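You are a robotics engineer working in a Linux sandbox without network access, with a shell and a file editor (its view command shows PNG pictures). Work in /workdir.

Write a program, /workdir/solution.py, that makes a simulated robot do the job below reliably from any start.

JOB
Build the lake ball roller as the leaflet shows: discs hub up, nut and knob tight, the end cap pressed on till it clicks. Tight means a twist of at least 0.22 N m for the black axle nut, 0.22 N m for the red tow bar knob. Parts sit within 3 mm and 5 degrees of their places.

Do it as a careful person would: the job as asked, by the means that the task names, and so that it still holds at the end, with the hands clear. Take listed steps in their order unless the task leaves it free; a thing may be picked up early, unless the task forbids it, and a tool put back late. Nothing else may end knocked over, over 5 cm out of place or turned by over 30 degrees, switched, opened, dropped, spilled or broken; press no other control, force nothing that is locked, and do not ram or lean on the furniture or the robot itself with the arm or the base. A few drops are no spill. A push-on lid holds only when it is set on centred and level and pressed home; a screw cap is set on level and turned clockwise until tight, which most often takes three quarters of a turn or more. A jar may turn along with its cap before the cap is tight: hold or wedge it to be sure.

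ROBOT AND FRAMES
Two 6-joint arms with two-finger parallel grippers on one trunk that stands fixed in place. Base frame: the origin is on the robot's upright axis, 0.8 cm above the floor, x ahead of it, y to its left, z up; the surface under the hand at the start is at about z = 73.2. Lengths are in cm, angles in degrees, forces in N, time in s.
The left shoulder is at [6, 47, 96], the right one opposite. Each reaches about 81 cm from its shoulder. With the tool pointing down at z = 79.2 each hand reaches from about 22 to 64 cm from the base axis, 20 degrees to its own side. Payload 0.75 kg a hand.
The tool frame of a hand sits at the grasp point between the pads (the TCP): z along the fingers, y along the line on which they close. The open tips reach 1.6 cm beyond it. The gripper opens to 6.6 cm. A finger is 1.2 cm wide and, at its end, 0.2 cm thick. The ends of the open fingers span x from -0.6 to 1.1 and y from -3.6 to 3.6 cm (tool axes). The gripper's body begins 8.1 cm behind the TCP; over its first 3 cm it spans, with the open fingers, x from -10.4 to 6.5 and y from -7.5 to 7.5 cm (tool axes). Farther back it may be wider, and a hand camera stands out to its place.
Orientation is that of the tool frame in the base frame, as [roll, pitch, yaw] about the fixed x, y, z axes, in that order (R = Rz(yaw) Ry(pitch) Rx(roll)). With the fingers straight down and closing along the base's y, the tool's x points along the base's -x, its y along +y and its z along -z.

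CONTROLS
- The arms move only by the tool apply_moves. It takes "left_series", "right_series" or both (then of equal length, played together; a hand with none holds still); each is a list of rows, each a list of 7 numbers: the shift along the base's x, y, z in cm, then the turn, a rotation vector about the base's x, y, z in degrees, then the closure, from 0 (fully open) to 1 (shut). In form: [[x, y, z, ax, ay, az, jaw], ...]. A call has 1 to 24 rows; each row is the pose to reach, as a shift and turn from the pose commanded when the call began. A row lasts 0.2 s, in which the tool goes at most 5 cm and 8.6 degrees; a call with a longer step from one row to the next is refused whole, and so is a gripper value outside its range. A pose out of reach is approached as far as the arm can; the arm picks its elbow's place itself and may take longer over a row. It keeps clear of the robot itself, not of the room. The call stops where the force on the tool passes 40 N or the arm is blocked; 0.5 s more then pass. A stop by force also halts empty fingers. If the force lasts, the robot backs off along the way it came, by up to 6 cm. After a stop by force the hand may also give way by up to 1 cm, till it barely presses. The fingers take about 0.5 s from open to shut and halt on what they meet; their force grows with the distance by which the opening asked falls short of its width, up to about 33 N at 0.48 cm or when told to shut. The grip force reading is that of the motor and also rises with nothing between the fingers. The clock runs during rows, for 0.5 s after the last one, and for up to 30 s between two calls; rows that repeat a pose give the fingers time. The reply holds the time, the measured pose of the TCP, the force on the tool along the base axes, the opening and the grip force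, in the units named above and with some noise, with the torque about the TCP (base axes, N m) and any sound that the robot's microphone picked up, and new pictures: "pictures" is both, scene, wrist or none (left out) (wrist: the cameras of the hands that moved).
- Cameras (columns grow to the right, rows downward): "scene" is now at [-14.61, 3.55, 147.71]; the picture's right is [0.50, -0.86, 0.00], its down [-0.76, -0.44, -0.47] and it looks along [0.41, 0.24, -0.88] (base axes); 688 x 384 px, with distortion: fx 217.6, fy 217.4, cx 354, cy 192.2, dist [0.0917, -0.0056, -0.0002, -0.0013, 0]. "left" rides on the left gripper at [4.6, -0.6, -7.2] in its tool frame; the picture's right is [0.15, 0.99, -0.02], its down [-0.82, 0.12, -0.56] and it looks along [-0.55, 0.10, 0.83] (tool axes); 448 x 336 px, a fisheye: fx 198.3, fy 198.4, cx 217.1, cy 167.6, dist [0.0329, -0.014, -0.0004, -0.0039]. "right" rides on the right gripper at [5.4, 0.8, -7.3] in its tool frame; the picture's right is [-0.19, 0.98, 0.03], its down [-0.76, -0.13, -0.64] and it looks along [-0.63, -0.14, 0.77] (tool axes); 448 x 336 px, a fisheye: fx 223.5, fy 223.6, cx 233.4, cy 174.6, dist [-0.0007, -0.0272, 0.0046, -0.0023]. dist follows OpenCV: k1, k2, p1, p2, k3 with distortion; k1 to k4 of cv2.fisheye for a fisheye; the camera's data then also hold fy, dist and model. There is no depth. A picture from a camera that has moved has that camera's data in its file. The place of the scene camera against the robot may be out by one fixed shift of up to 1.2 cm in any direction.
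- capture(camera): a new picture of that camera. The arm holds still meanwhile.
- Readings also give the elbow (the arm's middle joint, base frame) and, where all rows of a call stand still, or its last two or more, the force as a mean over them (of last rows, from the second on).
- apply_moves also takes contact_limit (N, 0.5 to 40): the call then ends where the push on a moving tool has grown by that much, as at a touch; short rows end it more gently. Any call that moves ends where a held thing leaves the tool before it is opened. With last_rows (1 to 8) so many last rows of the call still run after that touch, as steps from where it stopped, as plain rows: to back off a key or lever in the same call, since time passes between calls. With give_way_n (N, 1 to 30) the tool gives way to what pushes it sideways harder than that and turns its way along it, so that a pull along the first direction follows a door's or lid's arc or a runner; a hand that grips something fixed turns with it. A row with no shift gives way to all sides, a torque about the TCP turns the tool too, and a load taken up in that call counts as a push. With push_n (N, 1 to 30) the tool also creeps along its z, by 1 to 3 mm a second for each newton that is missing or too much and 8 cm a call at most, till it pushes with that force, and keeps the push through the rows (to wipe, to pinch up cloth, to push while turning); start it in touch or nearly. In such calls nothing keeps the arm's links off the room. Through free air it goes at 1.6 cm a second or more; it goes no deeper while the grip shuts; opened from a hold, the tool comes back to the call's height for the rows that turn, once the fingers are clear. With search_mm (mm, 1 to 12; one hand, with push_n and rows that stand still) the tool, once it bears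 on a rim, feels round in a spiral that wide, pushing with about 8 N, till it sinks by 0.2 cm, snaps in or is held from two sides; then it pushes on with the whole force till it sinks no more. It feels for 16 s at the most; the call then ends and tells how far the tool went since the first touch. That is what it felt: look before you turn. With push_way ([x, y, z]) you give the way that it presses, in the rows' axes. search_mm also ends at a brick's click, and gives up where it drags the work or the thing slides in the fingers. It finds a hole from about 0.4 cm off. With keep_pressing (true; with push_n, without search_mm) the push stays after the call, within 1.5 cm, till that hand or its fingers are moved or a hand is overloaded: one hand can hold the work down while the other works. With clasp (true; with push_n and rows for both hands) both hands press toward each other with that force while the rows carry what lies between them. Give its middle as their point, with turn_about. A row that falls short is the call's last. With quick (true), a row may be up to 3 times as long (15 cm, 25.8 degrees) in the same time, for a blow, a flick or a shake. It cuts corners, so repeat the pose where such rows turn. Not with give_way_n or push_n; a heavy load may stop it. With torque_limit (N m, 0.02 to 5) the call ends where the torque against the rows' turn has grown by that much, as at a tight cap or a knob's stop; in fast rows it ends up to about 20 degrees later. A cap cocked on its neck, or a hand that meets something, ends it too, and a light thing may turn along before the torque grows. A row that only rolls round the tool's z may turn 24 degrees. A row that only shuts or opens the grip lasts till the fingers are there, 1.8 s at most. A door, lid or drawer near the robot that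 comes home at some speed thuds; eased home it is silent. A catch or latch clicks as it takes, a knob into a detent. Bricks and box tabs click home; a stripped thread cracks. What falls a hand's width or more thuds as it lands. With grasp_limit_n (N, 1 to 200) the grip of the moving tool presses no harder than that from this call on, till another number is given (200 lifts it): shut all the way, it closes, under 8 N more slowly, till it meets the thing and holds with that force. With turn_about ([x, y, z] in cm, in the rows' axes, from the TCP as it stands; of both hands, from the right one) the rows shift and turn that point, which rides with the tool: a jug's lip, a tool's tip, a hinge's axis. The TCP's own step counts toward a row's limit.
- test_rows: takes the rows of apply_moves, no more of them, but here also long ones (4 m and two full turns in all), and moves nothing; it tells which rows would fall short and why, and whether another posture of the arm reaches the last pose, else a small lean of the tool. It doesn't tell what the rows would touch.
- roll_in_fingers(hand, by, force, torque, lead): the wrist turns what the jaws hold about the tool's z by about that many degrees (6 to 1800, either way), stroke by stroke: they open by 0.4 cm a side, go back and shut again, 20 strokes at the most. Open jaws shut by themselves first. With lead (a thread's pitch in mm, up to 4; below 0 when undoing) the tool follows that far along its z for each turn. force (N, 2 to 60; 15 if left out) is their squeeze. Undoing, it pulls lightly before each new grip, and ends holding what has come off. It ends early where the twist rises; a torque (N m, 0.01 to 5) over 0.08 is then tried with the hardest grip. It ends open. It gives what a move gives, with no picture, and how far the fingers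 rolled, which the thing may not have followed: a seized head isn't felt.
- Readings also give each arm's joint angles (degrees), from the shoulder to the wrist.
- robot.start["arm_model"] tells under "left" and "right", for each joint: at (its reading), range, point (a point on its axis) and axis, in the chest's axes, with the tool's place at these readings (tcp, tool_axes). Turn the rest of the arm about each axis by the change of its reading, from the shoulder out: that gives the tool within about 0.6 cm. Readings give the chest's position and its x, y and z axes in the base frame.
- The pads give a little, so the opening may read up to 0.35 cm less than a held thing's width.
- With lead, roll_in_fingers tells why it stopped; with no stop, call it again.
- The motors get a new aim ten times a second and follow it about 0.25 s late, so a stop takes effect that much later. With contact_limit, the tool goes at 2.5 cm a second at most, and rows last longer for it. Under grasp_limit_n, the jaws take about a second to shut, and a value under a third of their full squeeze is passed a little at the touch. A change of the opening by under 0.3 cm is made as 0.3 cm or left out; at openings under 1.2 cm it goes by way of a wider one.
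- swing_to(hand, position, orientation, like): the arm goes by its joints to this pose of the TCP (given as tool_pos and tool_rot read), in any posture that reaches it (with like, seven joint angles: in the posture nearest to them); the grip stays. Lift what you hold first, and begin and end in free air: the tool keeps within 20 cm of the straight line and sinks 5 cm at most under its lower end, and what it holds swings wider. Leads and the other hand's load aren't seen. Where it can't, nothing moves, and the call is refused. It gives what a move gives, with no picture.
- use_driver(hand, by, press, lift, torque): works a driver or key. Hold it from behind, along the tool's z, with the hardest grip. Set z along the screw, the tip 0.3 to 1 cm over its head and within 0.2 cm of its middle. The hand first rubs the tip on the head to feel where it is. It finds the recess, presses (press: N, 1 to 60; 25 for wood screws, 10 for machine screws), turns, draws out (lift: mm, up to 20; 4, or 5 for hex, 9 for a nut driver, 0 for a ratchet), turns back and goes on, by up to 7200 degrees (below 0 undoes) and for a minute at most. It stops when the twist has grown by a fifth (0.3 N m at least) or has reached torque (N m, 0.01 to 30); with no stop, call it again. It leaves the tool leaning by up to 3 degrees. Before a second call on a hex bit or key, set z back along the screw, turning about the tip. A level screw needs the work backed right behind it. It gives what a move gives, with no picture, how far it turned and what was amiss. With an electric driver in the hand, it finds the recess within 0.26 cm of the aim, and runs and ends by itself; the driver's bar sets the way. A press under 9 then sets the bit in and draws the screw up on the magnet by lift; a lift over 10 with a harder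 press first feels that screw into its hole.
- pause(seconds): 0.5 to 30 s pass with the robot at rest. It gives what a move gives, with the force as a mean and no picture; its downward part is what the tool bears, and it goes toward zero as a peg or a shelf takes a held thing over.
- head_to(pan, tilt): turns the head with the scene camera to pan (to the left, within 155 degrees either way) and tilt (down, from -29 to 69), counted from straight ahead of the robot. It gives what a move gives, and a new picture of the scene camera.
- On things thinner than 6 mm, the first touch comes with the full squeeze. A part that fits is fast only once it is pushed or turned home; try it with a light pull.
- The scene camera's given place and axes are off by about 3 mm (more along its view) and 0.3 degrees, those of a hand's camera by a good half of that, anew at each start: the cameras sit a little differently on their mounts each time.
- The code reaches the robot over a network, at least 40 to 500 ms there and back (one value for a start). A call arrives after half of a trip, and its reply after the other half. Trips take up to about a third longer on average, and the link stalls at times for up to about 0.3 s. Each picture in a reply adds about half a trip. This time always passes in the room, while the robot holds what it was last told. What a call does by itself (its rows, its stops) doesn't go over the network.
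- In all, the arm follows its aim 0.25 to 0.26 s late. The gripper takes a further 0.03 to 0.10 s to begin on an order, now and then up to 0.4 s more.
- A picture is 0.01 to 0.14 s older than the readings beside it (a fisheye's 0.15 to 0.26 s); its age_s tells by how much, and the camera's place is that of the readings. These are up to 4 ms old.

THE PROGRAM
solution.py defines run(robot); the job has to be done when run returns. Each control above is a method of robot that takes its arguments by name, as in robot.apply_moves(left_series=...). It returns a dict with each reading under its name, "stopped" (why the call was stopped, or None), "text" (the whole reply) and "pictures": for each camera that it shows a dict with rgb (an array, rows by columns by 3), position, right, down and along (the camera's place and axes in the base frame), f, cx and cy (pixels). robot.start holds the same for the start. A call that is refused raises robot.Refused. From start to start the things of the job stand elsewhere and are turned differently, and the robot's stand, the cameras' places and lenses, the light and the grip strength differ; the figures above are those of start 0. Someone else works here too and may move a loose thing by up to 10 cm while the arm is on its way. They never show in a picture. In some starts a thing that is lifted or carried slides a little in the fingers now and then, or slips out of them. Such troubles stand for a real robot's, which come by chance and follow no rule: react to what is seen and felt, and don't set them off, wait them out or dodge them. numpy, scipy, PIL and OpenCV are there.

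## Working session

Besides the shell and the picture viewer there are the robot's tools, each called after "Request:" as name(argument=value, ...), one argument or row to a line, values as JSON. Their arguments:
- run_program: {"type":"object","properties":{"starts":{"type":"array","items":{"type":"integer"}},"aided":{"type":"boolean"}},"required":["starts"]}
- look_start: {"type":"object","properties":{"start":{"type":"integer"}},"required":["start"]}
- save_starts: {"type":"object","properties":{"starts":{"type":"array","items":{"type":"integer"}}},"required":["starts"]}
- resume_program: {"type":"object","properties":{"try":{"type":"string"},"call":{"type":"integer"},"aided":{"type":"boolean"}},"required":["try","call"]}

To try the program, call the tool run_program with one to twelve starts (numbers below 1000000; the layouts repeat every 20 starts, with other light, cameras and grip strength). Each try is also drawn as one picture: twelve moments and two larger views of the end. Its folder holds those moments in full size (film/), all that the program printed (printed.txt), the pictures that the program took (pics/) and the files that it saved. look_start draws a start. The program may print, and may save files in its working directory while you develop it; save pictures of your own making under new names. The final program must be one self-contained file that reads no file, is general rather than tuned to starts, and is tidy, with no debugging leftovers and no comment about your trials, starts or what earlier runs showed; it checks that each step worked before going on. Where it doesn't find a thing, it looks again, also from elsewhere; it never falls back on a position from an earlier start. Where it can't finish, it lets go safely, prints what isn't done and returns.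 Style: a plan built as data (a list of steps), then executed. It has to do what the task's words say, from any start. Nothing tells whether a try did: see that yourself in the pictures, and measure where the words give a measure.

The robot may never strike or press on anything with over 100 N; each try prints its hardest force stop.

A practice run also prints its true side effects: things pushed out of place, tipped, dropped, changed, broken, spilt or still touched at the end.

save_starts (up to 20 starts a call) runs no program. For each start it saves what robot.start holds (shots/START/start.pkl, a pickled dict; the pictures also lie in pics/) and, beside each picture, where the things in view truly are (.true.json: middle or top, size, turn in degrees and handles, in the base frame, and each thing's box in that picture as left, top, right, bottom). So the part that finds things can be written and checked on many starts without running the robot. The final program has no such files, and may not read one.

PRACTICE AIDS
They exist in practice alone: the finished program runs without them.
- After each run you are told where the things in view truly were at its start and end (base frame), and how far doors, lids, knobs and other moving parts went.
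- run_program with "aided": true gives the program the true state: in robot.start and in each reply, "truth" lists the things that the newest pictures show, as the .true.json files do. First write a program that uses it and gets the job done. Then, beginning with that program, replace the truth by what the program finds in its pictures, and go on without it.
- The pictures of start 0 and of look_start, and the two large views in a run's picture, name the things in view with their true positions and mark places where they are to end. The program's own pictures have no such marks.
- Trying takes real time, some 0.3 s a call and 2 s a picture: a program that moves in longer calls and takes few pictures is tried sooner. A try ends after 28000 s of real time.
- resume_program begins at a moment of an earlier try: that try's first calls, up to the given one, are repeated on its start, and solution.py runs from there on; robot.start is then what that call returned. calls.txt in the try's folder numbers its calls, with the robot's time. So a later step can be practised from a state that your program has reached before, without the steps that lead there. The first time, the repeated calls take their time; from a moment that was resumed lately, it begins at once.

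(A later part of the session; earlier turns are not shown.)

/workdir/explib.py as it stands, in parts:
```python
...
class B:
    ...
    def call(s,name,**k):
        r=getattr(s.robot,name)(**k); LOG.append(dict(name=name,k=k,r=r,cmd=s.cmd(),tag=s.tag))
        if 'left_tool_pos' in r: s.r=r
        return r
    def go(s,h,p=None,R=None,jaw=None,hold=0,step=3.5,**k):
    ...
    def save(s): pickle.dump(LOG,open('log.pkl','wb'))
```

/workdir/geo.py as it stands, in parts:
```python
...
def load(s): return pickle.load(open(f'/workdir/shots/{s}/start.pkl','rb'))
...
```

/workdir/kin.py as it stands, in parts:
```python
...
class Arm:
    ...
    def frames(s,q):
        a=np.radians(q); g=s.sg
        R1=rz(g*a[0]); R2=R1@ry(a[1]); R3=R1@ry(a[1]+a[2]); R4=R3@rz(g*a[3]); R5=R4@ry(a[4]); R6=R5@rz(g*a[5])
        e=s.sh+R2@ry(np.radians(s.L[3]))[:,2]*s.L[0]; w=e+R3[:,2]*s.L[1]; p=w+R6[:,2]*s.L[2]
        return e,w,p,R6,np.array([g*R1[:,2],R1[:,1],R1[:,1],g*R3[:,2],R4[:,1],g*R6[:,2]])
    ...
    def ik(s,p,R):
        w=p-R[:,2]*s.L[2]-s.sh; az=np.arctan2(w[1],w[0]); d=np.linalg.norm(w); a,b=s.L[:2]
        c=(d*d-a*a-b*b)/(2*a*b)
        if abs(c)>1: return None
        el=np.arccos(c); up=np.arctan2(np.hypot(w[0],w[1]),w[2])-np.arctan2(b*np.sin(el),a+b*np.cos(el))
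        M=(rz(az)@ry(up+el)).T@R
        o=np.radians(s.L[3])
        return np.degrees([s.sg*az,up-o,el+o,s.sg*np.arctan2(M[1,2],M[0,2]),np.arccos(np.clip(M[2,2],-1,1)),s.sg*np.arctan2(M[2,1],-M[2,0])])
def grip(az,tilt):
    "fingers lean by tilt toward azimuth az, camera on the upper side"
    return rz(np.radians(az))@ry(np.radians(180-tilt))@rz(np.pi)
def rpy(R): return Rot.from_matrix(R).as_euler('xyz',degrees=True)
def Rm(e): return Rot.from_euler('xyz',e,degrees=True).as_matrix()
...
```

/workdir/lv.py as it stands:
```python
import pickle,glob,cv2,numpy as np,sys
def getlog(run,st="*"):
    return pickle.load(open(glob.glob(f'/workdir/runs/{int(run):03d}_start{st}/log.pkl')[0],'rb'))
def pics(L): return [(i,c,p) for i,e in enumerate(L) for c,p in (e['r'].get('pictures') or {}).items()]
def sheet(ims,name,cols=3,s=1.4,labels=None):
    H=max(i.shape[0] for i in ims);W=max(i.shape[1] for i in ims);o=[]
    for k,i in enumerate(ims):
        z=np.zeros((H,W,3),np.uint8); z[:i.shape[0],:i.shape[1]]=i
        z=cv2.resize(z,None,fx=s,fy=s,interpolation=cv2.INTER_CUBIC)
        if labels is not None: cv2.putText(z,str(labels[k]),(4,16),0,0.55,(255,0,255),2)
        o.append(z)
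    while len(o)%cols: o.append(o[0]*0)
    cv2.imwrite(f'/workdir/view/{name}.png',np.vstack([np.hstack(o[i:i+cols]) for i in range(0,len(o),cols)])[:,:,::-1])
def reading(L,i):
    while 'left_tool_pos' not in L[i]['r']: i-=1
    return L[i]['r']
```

View /workdir/view/a.png

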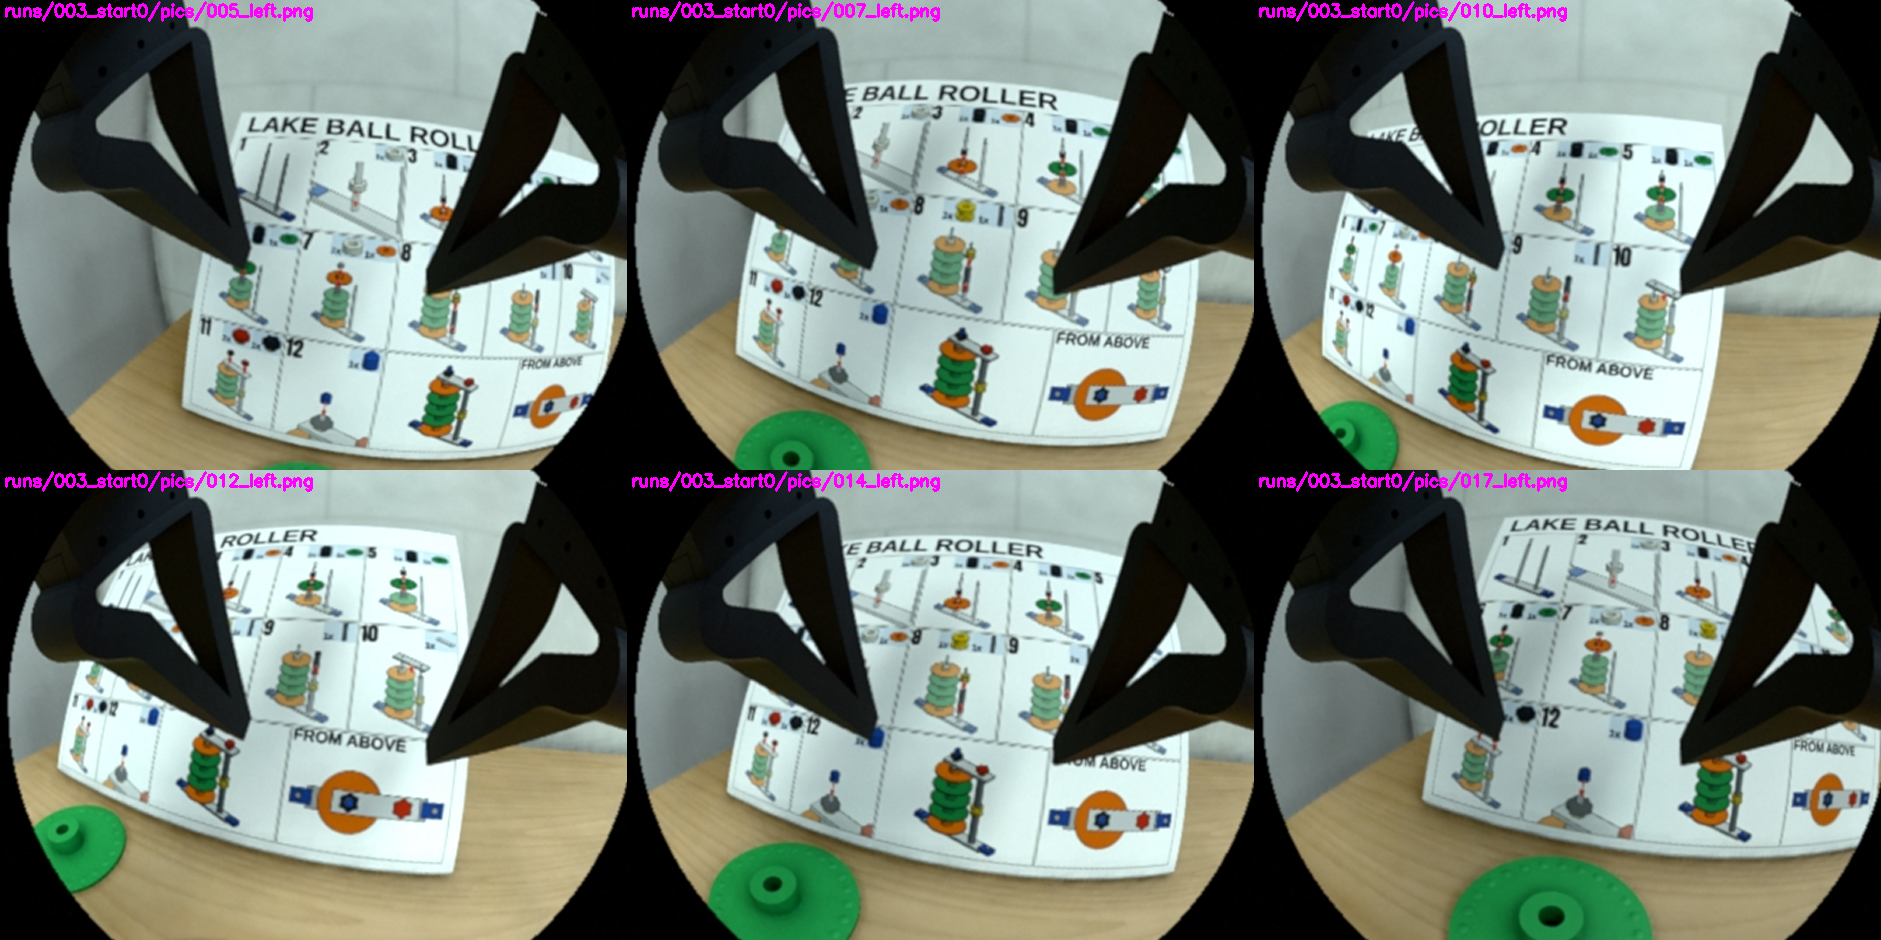

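```bash
cd /workdir && python3 -c "
from geo import *; from kin import *
np.set_printoptions(precision=1,suppress=True,linewidth=200)
d=load(0)
for h in ('left','right'): print([(j['range']) for j in d['arm_model'][h]['joints']] if 'joints' in d['arm_model'][h] else d['arm_model'][h])
P={}
for s in range(20):
    T={}
    for c in ('scene','left','right'):
        for t in json.load(open(f'shots/{s}/pics/000_{c}.true.json'))['things']: T[tuple(t['centre'])]=t
    for t in T.values(): P.setdefault(t['name'],[]).append(t['centre'])
    print(s,len(T),np.array(load(s)['left_tool_pos']),np.array(load(s)['right_tool_pos']),end=' | ' if s%2==0 else '\n')
for k,v in P.items(): print(k,len(v),np.min(v,0),np.max(v,0))
"; cat runs/006_start0/solution.py | sed -n '/^def run/,$p'
```

```text
{'at': [59.86, 12.73, 0.0, 65.06, 0.0, 102.86, 59.77], 'range': [[-175.0, 175.0], [-104.0, 70.0], [0.0, 0.0], [2.0, 178.0], [-175.0, 175.0], [-105.0, 126.0], [-175.0, 175.0]], 'point': [[6.0, 47.0, -4.8], [6.0, 47.0, 0.0], [6.0, 47.0, 0.0], [12.23, 36.26, 27.95], [22.05, 19.36, 32.18], [26.96, 10.9, 34.3], [26.9, 11.01, 23.83]], 'axis': [[0.0, 0.0, -1.0], [0.8648, 0.5021, 0.0], [0.0, 0.0, 0.0], [0.8648, 0.5021, 0.0], [-0.4907, 0.8452, -0.2116], [0.8648, 0.5021, 0.0], [0.0057, -0.0097, 0.9999]], 'slides': [False, False, False, False, False, False, False], 'tcp': [26.85, 11.1, 14.33], 'tool_axes': [[-1.0, 0.0008, 0.0049], [0.0009, 1.0, 0.0097], [-0.0049, 0.0097, -0.9999]]}
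{'at': [49.95, 6.35, 0.0, 80.24, 0.32, 94.02, 49.83], 'range': [[-175.0, 175.0], [-104.0, 70.0], [0.0, 0.0], [2.0, 178.0], [-175.0, 175.0], [-105.0, 126.0], [-175.0, 175.0]], 'point': [[6.0, -47.0, -4.81], [6.0, -47.0, 0.0], [6.0, -47.0, 0.0], [11.94, -39.93, 29.16], [24.79, -24.64, 30.35], [31.21, -17.0, 30.94], [31.09, -17.05, 20.47]], 'axis': [[0.0, 0.0, 1.0], [-0.7655, 0.6434, 0.0], [0.0, 0.0, 0.0], [-0.7655, 0.6434, 0.0], [0.6423, 0.7642, 0.0594], [-0.7657, 0.6431, 0.0056], [-0.0112, -0.0046, -0.9999]], 'slides': [False, False, False, False, False, False, False], 'tcp': [31.0, -17.1, 10.97], 'tool_axes': [[-0.9999, -0.0018, 0.0104], [-0.0018, 1.0, -0.0046], [-0.0104, -0.0046, -0.9999]]}
0 16 [ 26.9  11.1 110.3] [ 31.  -17.1 107. ] | 1 16 [ 26.4  11.8 107.3] [ 31.8 -15.6 107.3]
2 16 [ 28.2   7.  107.7] [ 31.  -17.2 107.8] | 3 16 [ 38.1  64.5 107.1] [ 34.3 -23.9 108.4]
4 16 [ 27.   10.6 108. ] [ 26.1 -12.8 108. ] | 5 16 [ 26.4  12.3 107.1] [ 31.7 -15.8 107.1]
6 16 [ 34.   24.5 108.4] [ 27.5  -9.4 110.6] | 7 16 [ 29.3  35.6 115.7] [ 30.  -47.  115.8]
8 16 [ 26.6  11.6 111.1] [ 27.6  -9.  106.8] | 9 16 [ 30.4  18.3 110.2] [ 28.2  -7.1 109.3]
10 16 [ 28.8   3.2 107.5] [ 27.8 -22.  113.9] | 11 16 [ 26.5  11.8 111.2] [ 31.7 -15.9 107.5]
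12 16 [ 27.9   7.9 106.8] [ 31.4 -16.4 106.9] | 13 16 [ 30.9  17.3 108.1] [ 28.4  -6.1 108. ]
14 16 [ 34.6  34.4 112.5] [ 28.8  -3.8 108.6] | 15 16 [ 29.2  30.  118.4] [ 39.6 -46.9 103.6]
16 16 [ 33.8  24.8 108.1] [ 28.9  -2.6 107.9] | 17 16 [ 26.7  38.4 111.4] [ 39.5 -47.  103.6]
18 16 [ 30.9  17.5 111.5] [ 27.6  -9.  107.2] | 19 16 [ 28.1   7.2 107.3] [ 33.7 -24.7 107.4]
white bush 40 [ 23.9 -31.5  73.7] [63.1 34.4 75.6]
orange disc 40 [ 22.7 -16.   73.9] [70.7 74.3 75.8]
black spacer 80 [ 23.4 -30.5  74.4] [66.5 37.9 76.3]
green disc 60 [ 24.5 -17.4  73.9] [71.  78.8 75.8]
grey sleeve 40 [ 30.7 -34.3  78.9] [64.8  4.4 80.8]
yellow rope bobbin 20 [ 24.6 -31.6  74.3] [58.1 33.8 76.2]
side bar 20 [24.8 11.2 75.1] [44.5 41.9 77. ]
black axle nut 20 [ 23.3 -37.8  74.1] [56.6 25.6 76. ]
def run(robot):
    b=B(robot); A={h:Arm(h) for h in('left','right')}
    rng=np.random.default_rng(int(b.r['left_tool_pos'][0]*100))
    def swing(h,p,R):
        p=np.array(p,float); q=A[h].ik(p,R); b.p[h]=p; b.R[h]=Rot.from_matrix(R)
        r=b.call('swing_to',hand=h,position=p.tolist(),orientation=rpy(R).tolist(),like=q7(q))
        if r['stopped']: print('STOP',r['stopped'])
    def ok(q): return q is not None and q[2]>28 and q[2]<150 and abs(q[3])<150 and 20<q[4]<120 and abs(q[5])<168 and -60<q[1]<66
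    def jig(h,amp=3.5):
        q=A[h].ik(b.p[h],b.R[h].as_matrix())
        d=rng.choice([-1,1],6)*amp*np.array([.6,1.2,1.2,1,1,1])
        if d[1]>0 and d[2]>0: d[2]*=-1
        p,R=A[h].fk(q+d); b.go(h,p,Rot.from_matrix(R),hold=4,pictures='wrist')
    b.tag='shape'
    if abs(b.r['left_tool_pos'][0]-26.88)<.1:
        swing('right',[32,-14,108],grip(85,55)@rz(np.pi))
        for az in (180,90):
            swing('left',[32,6,102],grip(az,0)); b.call('capture',camera='right')
        b.go('left',jaw=.6,hold=4);swing('left',[32,6,102],grip(180,0)); b.call('capture',camera='left');b.call('capture',camera='right')
        swing('left',[32,6,102],grip(90,0)); b.call('capture',camera='right')
        b.go('left',jaw=0,hold=4)
    b.tag='scene'
    swing('right',[22,-42,112],grip(180,0)); swing('left',[22,52,112],grip(180,0))
    b.call('head_to',pan=18,tilt=52)
    for h,n,nl in(('left',12,7),('right',5,3)):
        sg=1 if h=='left' else -1
        b.tag='high'
        for i in range(n):
            while True:
                p=np.array([rng.uniform(28,58),sg*rng.uniform(-2,62 if sg>0 else 25),rng.uniform(110,114)]); R=grip(rng.uniform(-180,180),rng.choice([10,25,35,35]))
                if ok(A[h].ik(p,R)): break
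            swing(h,p,R); jig(h)
        b.tag='low'
        for i in range(nl):
            while True:
                p=np.array([rng.uniform(30,45),rng.uniform(58,66),rng.uniform(90,93)] if sg>0 and i%2 else [rng.uniform(28,42),rng.uniform(-14,-6),rng.uniform(94,96)]); R=grip(rng.uniform(-180,180),rng.choice([10,25,35,35]))
                up=p+[0,0,110-p[2]]
                if sg>0 and not i%2 and R[0,2]<0: continue
                if all(ok(A[h].ik(p+(up-p)*t,R)) for t in(0,.5,1)) and abs(A[h].ik(p,R)-A[h].ik(up,R)).max()<60: break
            swing(h,up,R); b.go(h,p,hold=4,pictures='wrist'); jig(h); b.go(h,up,Rot.from_matrix(R),hold=3)
        swing(h,[22,47*sg,112],grip(180,0))
    b.save()
```

```bash
cd /workdir && cat > lagfit.py <<'E'
from lv import *; from kin import *
np.set_printoptions(precision=2,suppress=True,linewidth=220)
def grav(A,q):
    e,w,p,R,ax=A.frames(q); P=np.array([A.sh,A.sh,e,w,w,w]); t=np.zeros(6)
    for m,c,n in((.8,(A.sh+e)/2,2),(.8,(e+w)/2,3),(.9,w+R[:,2]*7-R[:,0]*.8,6)):
        t[:n]+=(np.cross(c-P[:n],[0,0,-m*9.81/100])*ax[:n]).sum(1)
    return t
A=Arm('left')
for s in (0,2,13,18):
    L=getlog(6,s); S=[]
    for i,e in enumerate(L):
        if e['name']=='apply_moves' and 'left_series' in e['k'] and e['tag'] in('high','low'):
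            r=e['r']; q=A.ik(np.array(r['left_tool_pos']),Rm(r['left_tool_rot'])); c=A.ik(*e['cmd']['left'])
            r0=reading(L,i-1); q0=A.ik(np.array(r0['left_tool_pos']),Rm(r0['left_tool_rot']))
            S.append((q-c,q-q0,grav(A,q)))
    S=np.array(S)
    for j in range(6):
        k=abs(S[:,1,j])>.8; d=np.sign(S[k,1,j]); G=S[k,2,j]
        B=np.c_[d*0+1,G,-d,-d*abs(G)]; y=S[k,0,j]
        x=np.linalg.solve(B.T@B+np.diag([.01,.05,.01,.05]),B.T@y); print(s,j,k.sum(),x,'res',(B@x-y).std().round(2),'G',G.min().round(1),G.max().round(1))
E
python3 lagfit.py
```

```text
0 0 26 [-0.02  0.    0.17  0.  ] res 0.15 G 0.0 0.0
0 1 29 [0.27 0.11 0.83 0.  ] res 0.36 G 1.3 8.9
0 2 33 [-0.48  0.27  0.84 -0.13] res 0.4 G 3.1 4.0
0 3 33 [-0.01  0.93  0.01  0.42] res 0.18 G -0.3 0.3
0 4 33 [-0.02  0.11  0.38 -0.73] res 0.24 G -0.2 0.3
0 5 33 [0.   0.24 0.24 0.11] res 0.23 G -0.0 0.0
2 0 26 [-0.04  0.    0.13  0.  ] res 0.17 G 0.0 0.0
2 1 31 [0.28 0.1  0.62 0.01] res 0.46 G 1.7 8.6
2 2 33 [0.07 0.07 0.03 0.12] res 0.33 G 3.2 4.1
2 3 31 [-0.05  0.7   0.17  0.13] res 0.18 G -0.3 0.2
2 4 33 [0.01 0.32 0.2  0.09] res 0.21 G -0.1 0.3
2 5 33 [-0.01  0.01  0.2   0.01] res 0.27 G -0.0 0.0
13 0 26 [0.06 0.   0.15 0.  ] res 0.16 G 0.0 0.0
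13 1 31 [ 1.05 -0.02  0.98 -0.02] res 0.42 G 3.1 8.8
13 2 33 [-0.23  0.19  0.79 -0.09] res 0.38 G 3.0 4.1
13 3 33 [-0.01  0.59  0.22 -0.27] res 0.18 G -0.3 0.3
13 4 33 [-0.03  0.05  0.19  0.27] res 0.25 G -0.1 0.3
13 5 33 [ 0.04 -0.06  0.23 -0.11] res 0.25 G -0.0 0.0
18 0 26 [-0.03  0.    0.17  0.  ] res 0.15 G 0.0 0.0
18 1 30 [0.45 0.07 0.64 0.03] res 0.3 G 1.2 8.7
18 2 33 [-0.25  0.19  0.05  0.14] res 0.34 G 3.0 4.1
18 3 31 [-0.02  0.39  0.16 -0.1 ] res 0.2 G -0.3 0.2
18 4 33 [-0.    0.04  0.25 -0.18] res 0.2 G -0.2 0.3
18 5 33 [-0.04  0.06  0.22  0.08] res 0.26 G -0.0 0.0
```

```bash
cd /workdir && python3 -c "
from kin import *
np.set_printoptions(precision=0,suppress=True,linewidth=200)
S={'left':[(42,14,180,0),(34,2,-100,20),(42,28,-55,30),(44,50,-30,30),(42,58,180,0),(40,64,60,30),(42,36,30,30),(38,14,0,25)],
'right':[(42,-26,180,0),(36,-8,100,25),(42,-30,0,30),(38,-18,-50,20)]}
for h,v in S.items():
    A=Arm(h)
    for x,y,az,l in v: print(h,(x,y,az,l),A.ik(np.array([x,y,110.]),grip(az,l)))
"
cat > exp.py <<'E'
def q7(q): return [q[0],q[1],0,q[2],q[3],q[4],q[5]]
def run(robot):
    b=B(robot); A={h:Arm(h) for h in('left','right')}
    def swing(h,p,R):
        p=np.array(p,float); q=A[h].ik(p,R); b.p[h]=p; b.R[h]=Rot.from_matrix(R)
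        r=b.call('swing_to',hand=h,position=p.tolist(),orientation=rpy(R).tolist(),like=q7(q))
        if r['stopped']: print('STOP',r['stopped'])
    S={'left':[(42,14,180,0),(34,2,-100,20),(42,28,-55,30),(44,50,-30,30),(42,58,180,0),(40,64,60,30),(42,36,30,30),(38,14,0,25)],
       'right':[(42,-26,180,0),(36,-8,100,25),(42,-30,0,30),(38,-18,-50,20)]}
    swing('right',[20,-52,112],grip(180,0)); swing('left',[18,62,112],grip(220,0))
    b.tag='scene'; b.call('head_to',pan=18,tilt=52)
    for h in S:
        b.tag='high'
        for x,y,az,l in S[h]:
            swing(h,[x,y,110],grip(az,l)); b.go(h,hold=2,pictures='wrist')
        swing(h,[22,52 if h=='left' else -42,112],grip(180,0))
    b.save()
E
cat kin.py explib.py exp.py > solution.py
```

```text
left (42, 14, 180, 0) [ 43.  33.  33.   0. 114.  43.]
left (34, 2, -100, 20) [ 53.  29.  43.  15.  94. 136.]
left (42, 28, -55, 30) [ 20.  -7.  96.  18.  67. 141.]
left (44, 50, -30, 30) [-15. -10.  99.  22.  71. 131.]
left (42, 58, 180, 0) [-17.   4.  78.  -0.  99. -17.]
left (40, 64, 60, 30) [ -16.  -11.   99.  -22.   70. -132.]
left (42, 36, 30, 30) [  30.   -8.   97.  -26.   77. -117.]
left (38, 14, 0, 25) [  54.    9.   74.  -20.   82. -125.]
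right (42, -26, 180, 0) [ 30.  12.  66.   0. 101.  30.]
right (36, -8, 100, 25) [ 44.  17.  63.  21.  85. 125.]
right (42, -30, 0, 30) [  33.   -9.   98.  -17.   67. -143.]
right (38, -18, -50, 20) [ 51.  17.  61. -20. 104. -83.]
```

Request:
run_program(
  starts=[20,21,22,23,24,25,26,27,28,29],
  aided=true,
)

```text
start 20: the program ran to its end; ended at 54 s after 29 calls; force stops 0; side effects: none; picture: runs/008_start20/film.png
truly, at the start (base frame, cm): white bush middle [32.1, 7.5, 73.8], turned -108.0 degrees; orange disc middle [60.6, 11.9, 74.0], turned -178.0 degrees; black spacer middle [46.5, 15.7, 74.5], turned 45.0 degrees; green disc middle [42.6, 46.4, 74.0], turned 113.0 degrees; black spacer middle [32.2, -23.7, 74.5], turned -16.0 degrees; green disc middle [67.6, 66.0, 74.0], turned -74.0 degrees; black spacer middle [47.9, 28.0, 74.5], turned -131.0 degrees; green disc middle [47.9, 66.4, 74.0], turned 120.0 degrees; black spacer middle [60.9, -7.1, 74.5], turned 88.0 degrees; orange disc middle [59.9, 49.7, 74.0], turned -176.0 degrees; white bush middle [41.2, -8.2, 73.8], turned -14.0 degrees; grey sleeve middle [48.2, -1.9, 79.0], turned -124.0 degrees; yellow rope bobbin middle [40.3, -13.4, 74.4], turned -43.0 degrees; grey sleeve middle [47.2, -7.4, 79.0], turned 139.0 degrees; side bar middle [38.9, 19.7, 75.2], turned -66.0 degrees; black axle nut middle [32.1, 2.7, 74.2], turned 33.0 degrees
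truly, at the end (base frame, cm): white bush middle [32.1, 7.5, 73.8], turned -108.0 degrees; orange disc middle [60.6, 11.9, 74.0], turned -178.0 degrees; black spacer middle [46.5, 15.7, 74.5], turned 45.0 degrees; green disc middle [42.6, 46.4, 74.0], turned 113.0 degrees; black spacer middle [32.2, -23.7, 74.5], turned -16.0 degrees; green disc middle [67.6, 66.0, 74.0], turned -74.0 degrees; black spacer middle [47.9, 28.0, 74.5], turned -131.0 degrees; green disc middle [47.9, 66.4, 74.0], turned 120.0 degrees; black spacer middle [60.9, -7.1, 74.5], turned 88.0 degrees; orange disc middle [59.9, 49.7, 74.0], turned -176.0 degrees; white bush middle [41.2, -8.2, 73.8], turned -14.0 degrees; grey sleeve middle [48.2, -1.9, 79.0], turned -124.0 degrees; yellow rope bobbin middle [40.3, -13.4, 74.4], turned -43.0 degrees; grey sleeve middle [47.2, -7.4, 79.0], turned 139.0 degrees; side bar middle [38.9, 19.7, 75.2], turned -66.0 degrees; black axle nut middle [32.1, 2.7, 74.2], turned 33.0 degrees

start 21: the program ran to its end; ended at 51 s after 29 calls; force stops 0; side effects: none; picture: runs/008_start21/film.png
truly, at the start (base frame, cm): white bush middle [38.5, 7.5, 74.2], turned 26.0 degrees; orange disc middle [40.6, 56.4, 74.4], turned -177.0 degrees; black spacer middle [34.7, -7.2, 74.9], turned 73.0 degrees; green disc middle [29.9, 35.2, 74.4], turned 31.0 degrees; black spacer middle [27.3, -4.9, 74.9], turned 151.0 degrees; green disc middle [51.1, 33.1, 74.4], turned -165.0 degrees; black spacer middle [61.3, -19.7, 74.9], turned 171.0 degrees; green disc middle [54.9, 8.2, 74.4], turned 21.0 degrees; black spacer middle [29.5, 22.2, 74.9], turned 93.0 degrees; orange disc middle [22.7, 54.8, 74.4], turned 177.0 degrees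; white bush middle [36.5, 16.4, 74.2], turned -54.0 degrees; grey sleeve middle [42.3, -15.5, 79.4], turned 58.0 degrees; yellow rope bobbin middle [53.8, -4.4, 74.8], turned 149.0 degrees; grey sleeve middle [43.2, -19.0, 79.4], turned -13.0 degrees; side bar middle [25.8, 11.2, 75.6], turned 101.0 degrees; black axle nut middle [33.1, -14.6, 74.6], turned -156.0 degrees
truly, at the end (base frame, cm): white bush middle [38.5, 7.5, 74.2], turned 26.0 degrees; orange disc middle [40.6, 56.4, 74.4], turned -177.0 degrees; black spacer middle [34.7, -7.2, 74.9], turned 73.0 degrees; green disc middle [29.9, 35.2, 74.4], turned 31.0 degrees; black spacer middle [27.3, -4.9, 74.9], turned 151.0 degrees; green disc middle [51.1, 33.1, 74.4], turned -165.0 degrees; black spacer middle [61.3, -19.7, 74.9], turned 171.0 degrees; green disc middle [54.9, 8.2, 74.4], turned 21.0 degrees; black spacer middle [29.5, 22.2, 74.9], turned 93.0 degrees; orange disc middle [22.7, 54.8, 74.4], turned 177.0 degrees; white bush middle [36.5, 16.4, 74.2], turned -54.0 degrees; grey sleeve middle [42.3, -15.5, 79.4], turned 58.0 degrees; yellow rope bobbin middle [53.8, -4.4, 74.8], turned 149.0 degrees; grey sleeve middle [43.2, -19.0, 79.4], turned -13.0 degrees; side bar middle [25.8, 11.2, 75.6], turned 101.0 degrees; black axle nut middle [33.1, -14.6, 74.6], turned -156.0 degrees

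start 22: the program ran to its end; ended at 63 s after 29 calls; force stops 0; side effects: none; picture: runs/008_start22/film.png
truly, at the start (base frame, cm): white bush middle [45.3, 0.3, 74.7], turned 167.0 degrees; orange disc middle [29.6, 38.1, 74.9], turned -175.0 degrees; black spacer middle [52.7, -14.6, 75.4], turned -157.0 degrees; green disc middle [45.6, 55.9, 74.9], turned -26.0 degrees; black spacer middle [46.5, -8.5, 75.4], turned 117.0 degrees; green disc middle [52.9, 12.2, 74.9], turned 180.0 degrees; black spacer middle [56.2, -0.4, 75.4], turned 118.0 degrees; green disc middle [27.7, 62.3, 74.9], turned -47.0 degrees; black spacer middle [31.1, 25.6, 75.4], turned 61.0 degrees; orange disc middle [47.8, 40.1, 74.9], turned -29.0 degrees; white bush middle [33.1, 12.9, 74.7], turned -27.0 degrees; grey sleeve middle [33.3, -13.8, 79.9], turned -70.0 degrees; yellow rope bobbin middle [35.9, -31.6, 75.3], turned 179.0 degrees; grey sleeve middle [33.1, -18.4, 79.9], turned 95.0 degrees; side bar middle [27.3, 16.3, 76.1], turned 111.0 degrees; black axle nut middle [23.3, 0.4, 75.1], turned 156.0 degrees
truly, at the end (base frame, cm): white bush middle [45.3, 0.3, 74.7], turned 167.0 degrees; orange disc middle [29.6, 38.1, 74.9], turned -175.0 degrees; black spacer middle [52.7, -14.6, 75.4], turned -157.0 degrees; green disc middle [45.6, 55.9, 74.9], turned -26.0 degrees; black spacer middle [46.5, -8.5, 75.4], turned 117.0 degrees; green disc middle [52.9, 12.2, 74.9], turned 180.0 degrees; black spacer middle [56.2, -0.4, 75.4], turned 118.0 degrees; green disc middle [27.7, 62.3, 74.9], turned -47.0 degrees; black spacer middle [31.1, 25.6, 75.4], turned 61.0 degrees; orange disc middle [47.8, 40.1, 74.9], turned -29.0 degrees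; white bush middle [33.1, 12.9, 74.7], turned -27.0 degrees; grey sleeve middle [33.3, -13.8, 79.9], turned -70.0 degrees; yellow rope bobbin middle [35.9, -31.6, 75.3], turned 179.0 degrees; grey sleeve middle [33.1, -18.4, 79.9], turned 95.0 degrees; side bar middle [27.3, 16.3, 76.1], turned 111.0 degrees; black axle nut middle [23.3, 0.4, 75.1], turned 156.0 degrees

start 23: the program ran to its end; ended at 49 s after 29 calls; force stops 0; side effects: none; picture: runs/008_start23/film.png
truly, at the start (base frame, cm): white bush middle [33.4, -25.9, 75.2], turned -152.0 degrees; orange disc middle [56.5, 62.3, 75.5], turned 131.0 degrees; black spacer middle [30.1, 30.2, 76.0], turned -143.0 degrees; green disc middle [60.4, 47.1, 75.5], turned 172.0 degrees; black spacer middle [25.1, -13.5, 76.0], turned 160.0 degrees; green disc middle [66.9, 18.2, 75.5], turned 79.0 degrees; black spacer middle [25.6, -1.3, 76.0], turned -80.0 degrees; green disc middle [42.8, 69.9, 75.5], turned -88.0 degrees; black spacer middle [29.5, -22.8, 76.0], turned -22.0 degrees; orange disc middle [42.0, 50.0, 75.5], turned -10.0 degrees; white bush middle [46.2, 7.4, 75.2], turned 104.0 degrees; grey sleeve middle [39.3, -3.8, 80.4], turned -89.0 degrees; yellow rope bobbin middle [46.7, -8.7, 75.8], turned -42.0 degrees; grey sleeve middle [39.0, -7.5, 80.4], turned 27.0 degrees; side bar middle [36.2, 31.0, 76.6], turned 80.0 degrees; black axle nut middle [56.6, 18.5, 75.7], turned 140.0 degrees
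truly, at the end (base frame, cm): white bush middle [33.4, -25.9, 75.2], turned -152.0 degrees; orange disc middle [56.5, 62.3, 75.5], turned 131.0 degrees; black spacer middle [30.1, 30.2, 76.0], turned -143.0 degrees; green disc middle [60.4, 47.1, 75.5], turned 172.0 degrees; black spacer middle [25.1, -13.5, 76.0], turned 160.0 degrees; green disc middle [66.9, 18.2, 75.5], turned 79.0 degrees; black spacer middle [25.6, -1.3, 76.0], turned -80.0 degrees; green disc middle [42.8, 69.9, 75.5], turned -88.0 degrees; black spacer middle [29.5, -22.8, 76.0], turned -22.0 degrees; orange disc middle [42.0, 50.0, 75.5], turned -10.0 degrees; white bush middle [46.2, 7.4, 75.2], turned 104.0 degrees; grey sleeve middle [39.3, -3.8, 80.4], turned -89.0 degrees; yellow rope bobbin middle [46.7, -8.7, 75.8], turned -42.0 degrees; grey sleeve middle [39.0, -7.5, 80.4], turned 27.0 degrees; side bar middle [36.2, 31.0, 76.6], turned 80.0 degrees; black axle nut middle [56.6, 18.5, 75.7], turned 140.0 degrees

start 24: the program ran to its end; ended at 50 s after 29 calls; force stops 0; side effects: none; picture: runs/008_start24/film.png
truly, at the start (base frame, cm): white bush middle [41.8, -27.6, 74.9], turned -149.0 degrees; orange disc middle [51.3, 67.9, 75.1], turned 13.0 degrees; black spacer middle [55.0, -12.7, 75.6], turned 82.0 degrees; green disc middle [69.2, 61.6, 75.1], turned -103.0 degrees; black spacer middle [51.5, 31.5, 75.6], turned -93.0 degrees; green disc middle [54.8, 41.6, 75.1], turned 171.0 degrees; black spacer middle [57.6, 2.4, 75.6], turned -9.0 degrees; green disc middle [71.0, -17.4, 75.1], turned -55.0 degrees; black spacer middle [39.4, 9.8, 75.6], turned 118.0 degrees; orange disc middle [70.7, 37.5, 75.1], turned 159.0 degrees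; white bush middle [51.3, 14.0, 74.9], turned 14.0 degrees; grey sleeve middle [48.9, -2.7, 80.1], turned 160.0 degrees; yellow rope bobbin middle [40.3, -7.4, 75.5], turned 136.0 degrees; grey sleeve middle [46.6, -10.1, 80.1], turned -47.0 degrees; side bar middle [44.5, 26.3, 76.3], turned 82.0 degrees; black axle nut middle [51.8, -32.4, 75.3], turned -162.0 degrees
truly, at the end (base frame, cm): white bush middle [41.8, -27.6, 74.9], turned -149.0 degrees; orange disc middle [51.3, 67.9, 75.1], turned 13.0 degrees; black spacer middle [55.0, -12.7, 75.6], turned 82.0 degrees; green disc middle [69.2, 61.6, 75.1], turned -103.0 degrees; black spacer middle [51.5, 31.5, 75.6], turned -93.0 degrees; green disc middle [54.8, 41.6, 75.1], turned 171.0 degrees; black spacer middle [57.6, 2.4, 75.6], turned -9.0 degrees; green disc middle [71.0, -17.4, 75.1], turned -55.0 degrees; black spacer middle [39.4, 9.8, 75.6], turned 118.0 degrees; orange disc middle [70.7, 37.5, 75.1], turned 159.0 degrees; white bush middle [51.3, 14.0, 74.9], turned 14.0 degrees; grey sleeve middle [48.9, -2.7, 80.1], turned 160.0 degrees; yellow rope bobbin middle [40.3, -7.4, 75.5], turned 136.0 degrees; grey sleeve middle [46.6, -10.1, 80.1], turned -47.0 degrees; side bar middle [44.5, 26.3, 76.3], turned 82.0 degrees; black axle nut middle [51.8, -32.4, 75.3], turned -162.0 degrees

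start 25: the program ran to its end; ended at 50 s after 29 calls; force stops 0; side effects: none; picture: runs/008_start25/film.png
truly, at the start (base frame, cm): white bush middle [37.5, 19.5, 74.0], turned -57.0 degrees; orange disc middle [68.9, -16.0, 74.2], turned -96.0 degrees; black spacer middle [27.0, 30.1, 74.7], turned -64.0 degrees; green disc middle [37.5, 28.3, 74.2], turned -83.0 degrees; black spacer middle [30.5, -9.6, 74.7], turned -123.0 degrees; green disc middle [46.1, 45.5, 74.2], turned 65.0 degrees; black spacer middle [46.2, -30.5, 74.7], turned -90.0 degrees; green disc middle [32.5, 46.0, 74.2], turned 112.0 degrees; black spacer middle [45.4, -5.2, 74.7], turned 28.0 degrees; orange disc middle [57.9, 19.9, 74.2], turned -171.0 degrees; white bush middle [63.1, 3.8, 74.0], turned 2.0 degrees; grey sleeve middle [50.9, -30.6, 79.2], turned -55.0 degrees; yellow rope bobbin middle [42.3, -8.7, 74.6], turned 32.0 degrees; grey sleeve middle [54.2, -34.3, 79.2], turned -139.0 degrees; side bar middle [29.2, 14.2, 75.4], turned -88.0 degrees; black axle nut middle [34.2, -37.8, 74.4], turned 95.0 degrees
truly, at the end (base frame, cm): white bush middle [37.5, 19.5, 74.0], turned -57.0 degrees; orange disc middle [68.9, -16.0, 74.2], turned -96.0 degrees; black spacer middle [27.0, 30.1, 74.7], turned -64.0 degrees; green disc middle [37.5, 28.3, 74.2], turned -83.0 degrees; black spacer middle [30.5, -9.6, 74.7], turned -123.0 degrees; green disc middle [46.1, 45.5, 74.2], turned 65.0 degrees; black spacer middle [46.2, -30.5, 74.7], turned -90.0 degrees; green disc middle [32.5, 46.0, 74.2], turned 112.0 degrees; black spacer middle [45.4, -5.2, 74.7], turned 28.0 degrees; orange disc middle [57.9, 19.9, 74.2], turned -171.0 degrees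; white bush middle [63.1, 3.8, 74.0], turned 2.0 degrees; grey sleeve middle [50.9, -30.6, 79.2], turned -55.0 degrees; yellow rope bobbin middle [42.3, -8.7, 74.6], turned 32.0 degrees; grey sleeve middle [54.2, -34.3, 79.2], turned -139.0 degrees; side bar middle [29.2, 14.2, 75.4], turned -88.0 degrees; black axle nut middle [34.2, -37.8, 74.4], turned 95.0 degrees

start 26: the program ran to its end; ended at 51 s after 29 calls; force stops 0; side effects: none; picture: runs/008_start26/film.png
truly, at the start (base frame, cm): white bush middle [31.7, -3.6, 75.3], turned 70.0 degrees; orange disc middle [46.4, 64.1, 75.5], turned -36.0 degrees; black spacer middle [38.4, 22.6, 76.0], turned 130.0 degrees; green disc middle [29.8, 44.2, 75.5], turned 100.0 degrees; black spacer middle [30.0, -12.6, 76.0], turned 119.0 degrees; green disc middle [55.3, 15.8, 75.5], turned -154.0 degrees; black spacer middle [23.4, 17.3, 76.0], turned 0.0 degrees; green disc middle [24.5, 69.1, 75.5], turned -9.0 degrees; black spacer middle [59.0, -5.5, 76.0], turned -155.0 degrees; orange disc middle [54.7, 30.7, 75.5], turned -7.0 degrees; white bush middle [38.1, 11.9, 75.3], turned 177.0 degrees; grey sleeve middle [46.9, -2.3, 80.5], turned 12.0 degrees; yellow rope bobbin middle [31.8, 2.3, 75.9], turned 56.0 degrees; grey sleeve middle [44.7, -9.7, 80.5], turned -144.0 degrees; side bar middle [30.3, 27.7, 76.7], turned 89.0 degrees; black axle nut middle [30.9, -18.6, 75.7], turned 110.0 degrees
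truly, at the end (base frame, cm): white bush middle [31.7, -3.6, 75.3], turned 70.0 degrees; orange disc middle [46.4, 64.1, 75.5], turned -36.0 degrees; black spacer middle [38.4, 22.6, 76.0], turned 130.0 degrees; green disc middle [29.8, 44.2, 75.5], turned 100.0 degrees; black spacer middle [30.0, -12.6, 76.0], turned 119.0 degrees; green disc middle [55.3, 15.8, 75.5], turned -154.0 degrees; black spacer middle [23.4, 17.3, 76.0], turned 0.0 degrees; green disc middle [24.5, 69.1, 75.5], turned -9.0 degrees; black spacer middle [59.0, -5.5, 76.0], turned -155.0 degrees; orange disc middle [54.7, 30.7, 75.5], turned -7.0 degrees; white bush middle [38.1, 11.9, 75.3], turned 177.0 degrees; grey sleeve middle [46.9, -2.3, 80.5], turned 12.0 degrees; yellow rope bobbin middle [31.8, 2.3, 75.9], turned 56.0 degrees; grey sleeve middle [44.7, -9.7, 80.5], turned -144.0 degrees; side bar middle [30.3, 27.7, 76.7], turned 89.0 degrees; black axle nut middle [30.9, -18.6, 75.7], turned 110.0 degrees

start 27: the program ran to its end; ended at 63 s after 29 calls; force stops 0; side effects: none; picture: runs/008_start27/film.png
truly, at the start (base frame, cm): white bush middle [29.8, 7.5, 75.1], turned 20.0 degrees; orange disc middle [55.0, 74.3, 75.4], turned -85.0 degrees; black spacer middle [65.7, -6.8, 75.9], turned 68.0 degrees; green disc middle [51.7, 57.3, 75.4], turned -173.0 degrees; black spacer middle [37.1, -1.3, 75.9], turned -2.0 degrees; green disc middle [52.9, 14.1, 75.4], turned 21.0 degrees; black spacer middle [25.5, 17.4, 75.9], turned 103.0 degrees; green disc middle [37.0, 78.8, 75.4], turned -92.0 degrees; black spacer middle [55.8, 28.9, 75.9], turned 85.0 degrees; orange disc middle [36.5, 58.1, 75.4], turned 3.0 degrees; white bush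 middle [36.9, -6.8, 75.1], turned -100.0 degrees; grey sleeve middle [44.6, -0.1, 80.3], turned 13.0 degrees; yellow rope bobbin middle [33.5, 21.7, 75.7], turned 95.0 degrees; grey sleeve middle [45.8, -5.8, 80.3], turned 171.0 degrees; side bar middle [30.4, 38.6, 76.5], turned -147.0 degrees; black axle nut middle [27.2, -14.3, 75.6], turned -145.0 degrees
truly, at the end (base frame, cm): white bush middle [29.8, 7.5, 75.1], turned 20.0 degrees; orange disc middle [55.0, 74.3, 75.4], turned -85.0 degrees; black spacer middle [65.7, -6.8, 75.9], turned 68.0 degrees; green disc middle [51.7, 57.3, 75.4], turned -173.0 degrees; black spacer middle [37.1, -1.3, 75.9], turned -2.0 degrees; green disc middle [52.9, 14.1, 75.4], turned 21.0 degrees; black spacer middle [25.5, 17.4, 75.9], turned 103.0 degrees; green disc middle [37.0, 78.8, 75.4], turned -92.0 degrees; black spacer middle [55.8, 28.9, 75.9], turned 85.0 degrees; orange disc middle [36.5, 58.1, 75.4], turned 3.0 degrees; white bush middle [36.9, -6.8, 75.1], turned -100.0 degrees; grey sleeve middle [44.6, -0.1, 80.3], turned 13.0 degrees; yellow rope bobbin middle [33.5, 21.7, 75.7], turned 95.0 degrees; grey sleeve middle [45.8, -5.8, 80.3], turned 171.0 degrees; side bar middle [30.4, 38.6, 76.5], turned -147.0 degrees; black axle nut middle [27.2, -14.3, 75.6], turned -145.0 degrees

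start 28: the program ran to its end; ended at 50 s after 29 calls; force stops 0; side effects: none; picture: runs/008_start28/film.png
truly, at the start (base frame, cm): white bush middle [33.8, 3.3, 73.9], turned -75.0 degrees; orange disc middle [41.1, 61.4, 74.1], turned -37.0 degrees; black spacer middle [45.8, -10.9, 74.6], turned 14.0 degrees; green disc middle [54.9, 27.3, 74.1], turned -152.0 degrees; black spacer middle [35.9, 12.5, 74.6], turned 136.0 degrees; green disc middle [56.3, -8.7, 74.1], turned -172.0 degrees; black spacer middle [24.7, -10.8, 74.6], turned 90.0 degrees; green disc middle [25.1, 54.5, 74.1], turned 6.0 degrees; black spacer middle [37.7, -0.8, 74.6], turned -160.0 degrees; orange disc middle [27.4, 42.2, 74.1], turned -71.0 degrees; white bush middle [52.1, -23.1, 73.9], turned -146.0 degrees; grey sleeve middle [42.2, -16.1, 79.1], turned 128.0 degrees; yellow rope bobbin middle [47.4, -24.6, 74.5], turned -149.0 degrees; grey sleeve middle [41.0, -19.8, 79.1], turned 2.0 degrees; side bar middle [27.3, 20.8, 75.3], turned 145.0 degrees; black axle nut middle [36.1, 22.2, 74.3], turned -89.0 degrees
truly, at the end (base frame, cm): white bush middle [33.8, 3.3, 73.9], turned -75.0 degrees; orange disc middle [41.1, 61.4, 74.1], turned -37.0 degrees; black spacer middle [45.8, -10.9, 74.6], turned 14.0 degrees; green disc middle [54.9, 27.3, 74.1], turned -152.0 degrees; black spacer middle [35.9, 12.5, 74.6], turned 136.0 degrees; green disc middle [56.3, -8.7, 74.1], turned -172.0 degrees; black spacer middle [24.7, -10.8, 74.6], turned 90.0 degrees; green disc middle [25.1, 54.5, 74.1], turned 6.0 degrees; black spacer middle [37.7, -0.8, 74.6], turned -160.0 degrees; orange disc middle [27.4, 42.2, 74.1], turned -71.0 degrees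; white bush middle [52.1, -23.1, 73.9], turned -146.0 degrees; grey sleeve middle [42.2, -16.1, 79.1], turned 128.0 degrees; yellow rope bobbin middle [47.4, -24.6, 74.5], turned -149.0 degrees; grey sleeve middle [41.0, -19.8, 79.1], turned 2.0 degrees; side bar middle [27.3, 20.8, 75.3], turned 145.0 degrees; black axle nut middle [36.1, 22.2, 74.3], turned -89.0 degrees

start 29: the program ran to its end; ended at 51 s after 29 calls; force stops 0; side effects: none; picture: runs/008_start29/film.png
truly, at the start (base frame, cm): white bush middle [55.5, 19.1, 74.0], turned -59.0 degrees; orange disc middle [50.1, 67.3, 74.2], turned 94.0 degrees; black spacer middle [25.8, 9.0, 74.7], turned -96.0 degrees; green disc middle [62.1, 28.4, 74.2], turned -79.0 degrees; black spacer middle [30.0, -19.8, 74.7], turned 153.0 degrees; green disc middle [55.6, 5.9, 74.2], turned 58.0 degrees; black spacer middle [24.3, -16.9, 74.7], turned 54.0 degrees; green disc middle [47.5, 52.9, 74.2], turned 166.0 degrees; black spacer middle [60.2, -18.4, 74.7], turned 84.0 degrees; orange disc middle [34.4, 52.7, 74.2], turned -78.0 degrees; white bush middle [39.5, 34.4, 74.0], turned 74.0 degrees; grey sleeve middle [32.4, -4.4, 79.2], turned -64.0 degrees; yellow rope bobbin middle [38.2, 12.0, 74.6], turned -152.0 degrees; grey sleeve middle [30.7, -10.5, 79.2], turned 66.0 degrees; side bar middle [28.6, 34.9, 75.4], turned -87.0 degrees; black axle nut middle [30.3, 17.2, 74.4], turned 20.0 degrees
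truly, at the end (base frame, cm): white bush middle [55.5, 19.1, 74.0], turned -59.0 degrees; orange disc middle [50.1, 67.3, 74.2], turned 94.0 degrees; black spacer middle [25.8, 9.0, 74.7], turned -96.0 degrees; green disc middle [62.1, 28.4, 74.2], turned -79.0 degrees; black spacer middle [30.0, -19.8, 74.7], turned 153.0 degrees; green disc middle [55.6, 5.9, 74.2], turned 58.0 degrees; black spacer middle [24.3, -16.9, 74.7], turned 54.0 degrees; green disc middle [47.5, 52.9, 74.2], turned 166.0 degrees; black spacer middle [60.2, -18.4, 74.7], turned 84.0 degrees; orange disc middle [34.4, 52.7, 74.2], turned -78.0 degrees; white bush middle [39.5, 34.4, 74.0], turned 74.0 degrees; grey sleeve middle [32.4, -4.4, 79.2], turned -64.0 degrees; yellow rope bobbin middle [38.2, 12.0, 74.6], turned -152.0 degrees; grey sleeve middle [30.7, -10.5, 79.2], turned 66.0 degrees; side bar middle [28.6, 34.9, 75.4], turned -87.0 degrees; black axle nut middle [30.3, 17.2, 74.4], turned 20.0 degrees
```

```bash
cd /workdir
rm -f view/a.png && python3 -c "
from lv import *
ims=[[p['rgb'][10:250,110:600] for i,c,p in pics(getlog(8,s)) if c=='scene'][1] for s in range(20,29)]
sheet(ims,'a',cols=3,s=1.35,labels=list(range(20,29)))
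"
```

```text
(no output)
```

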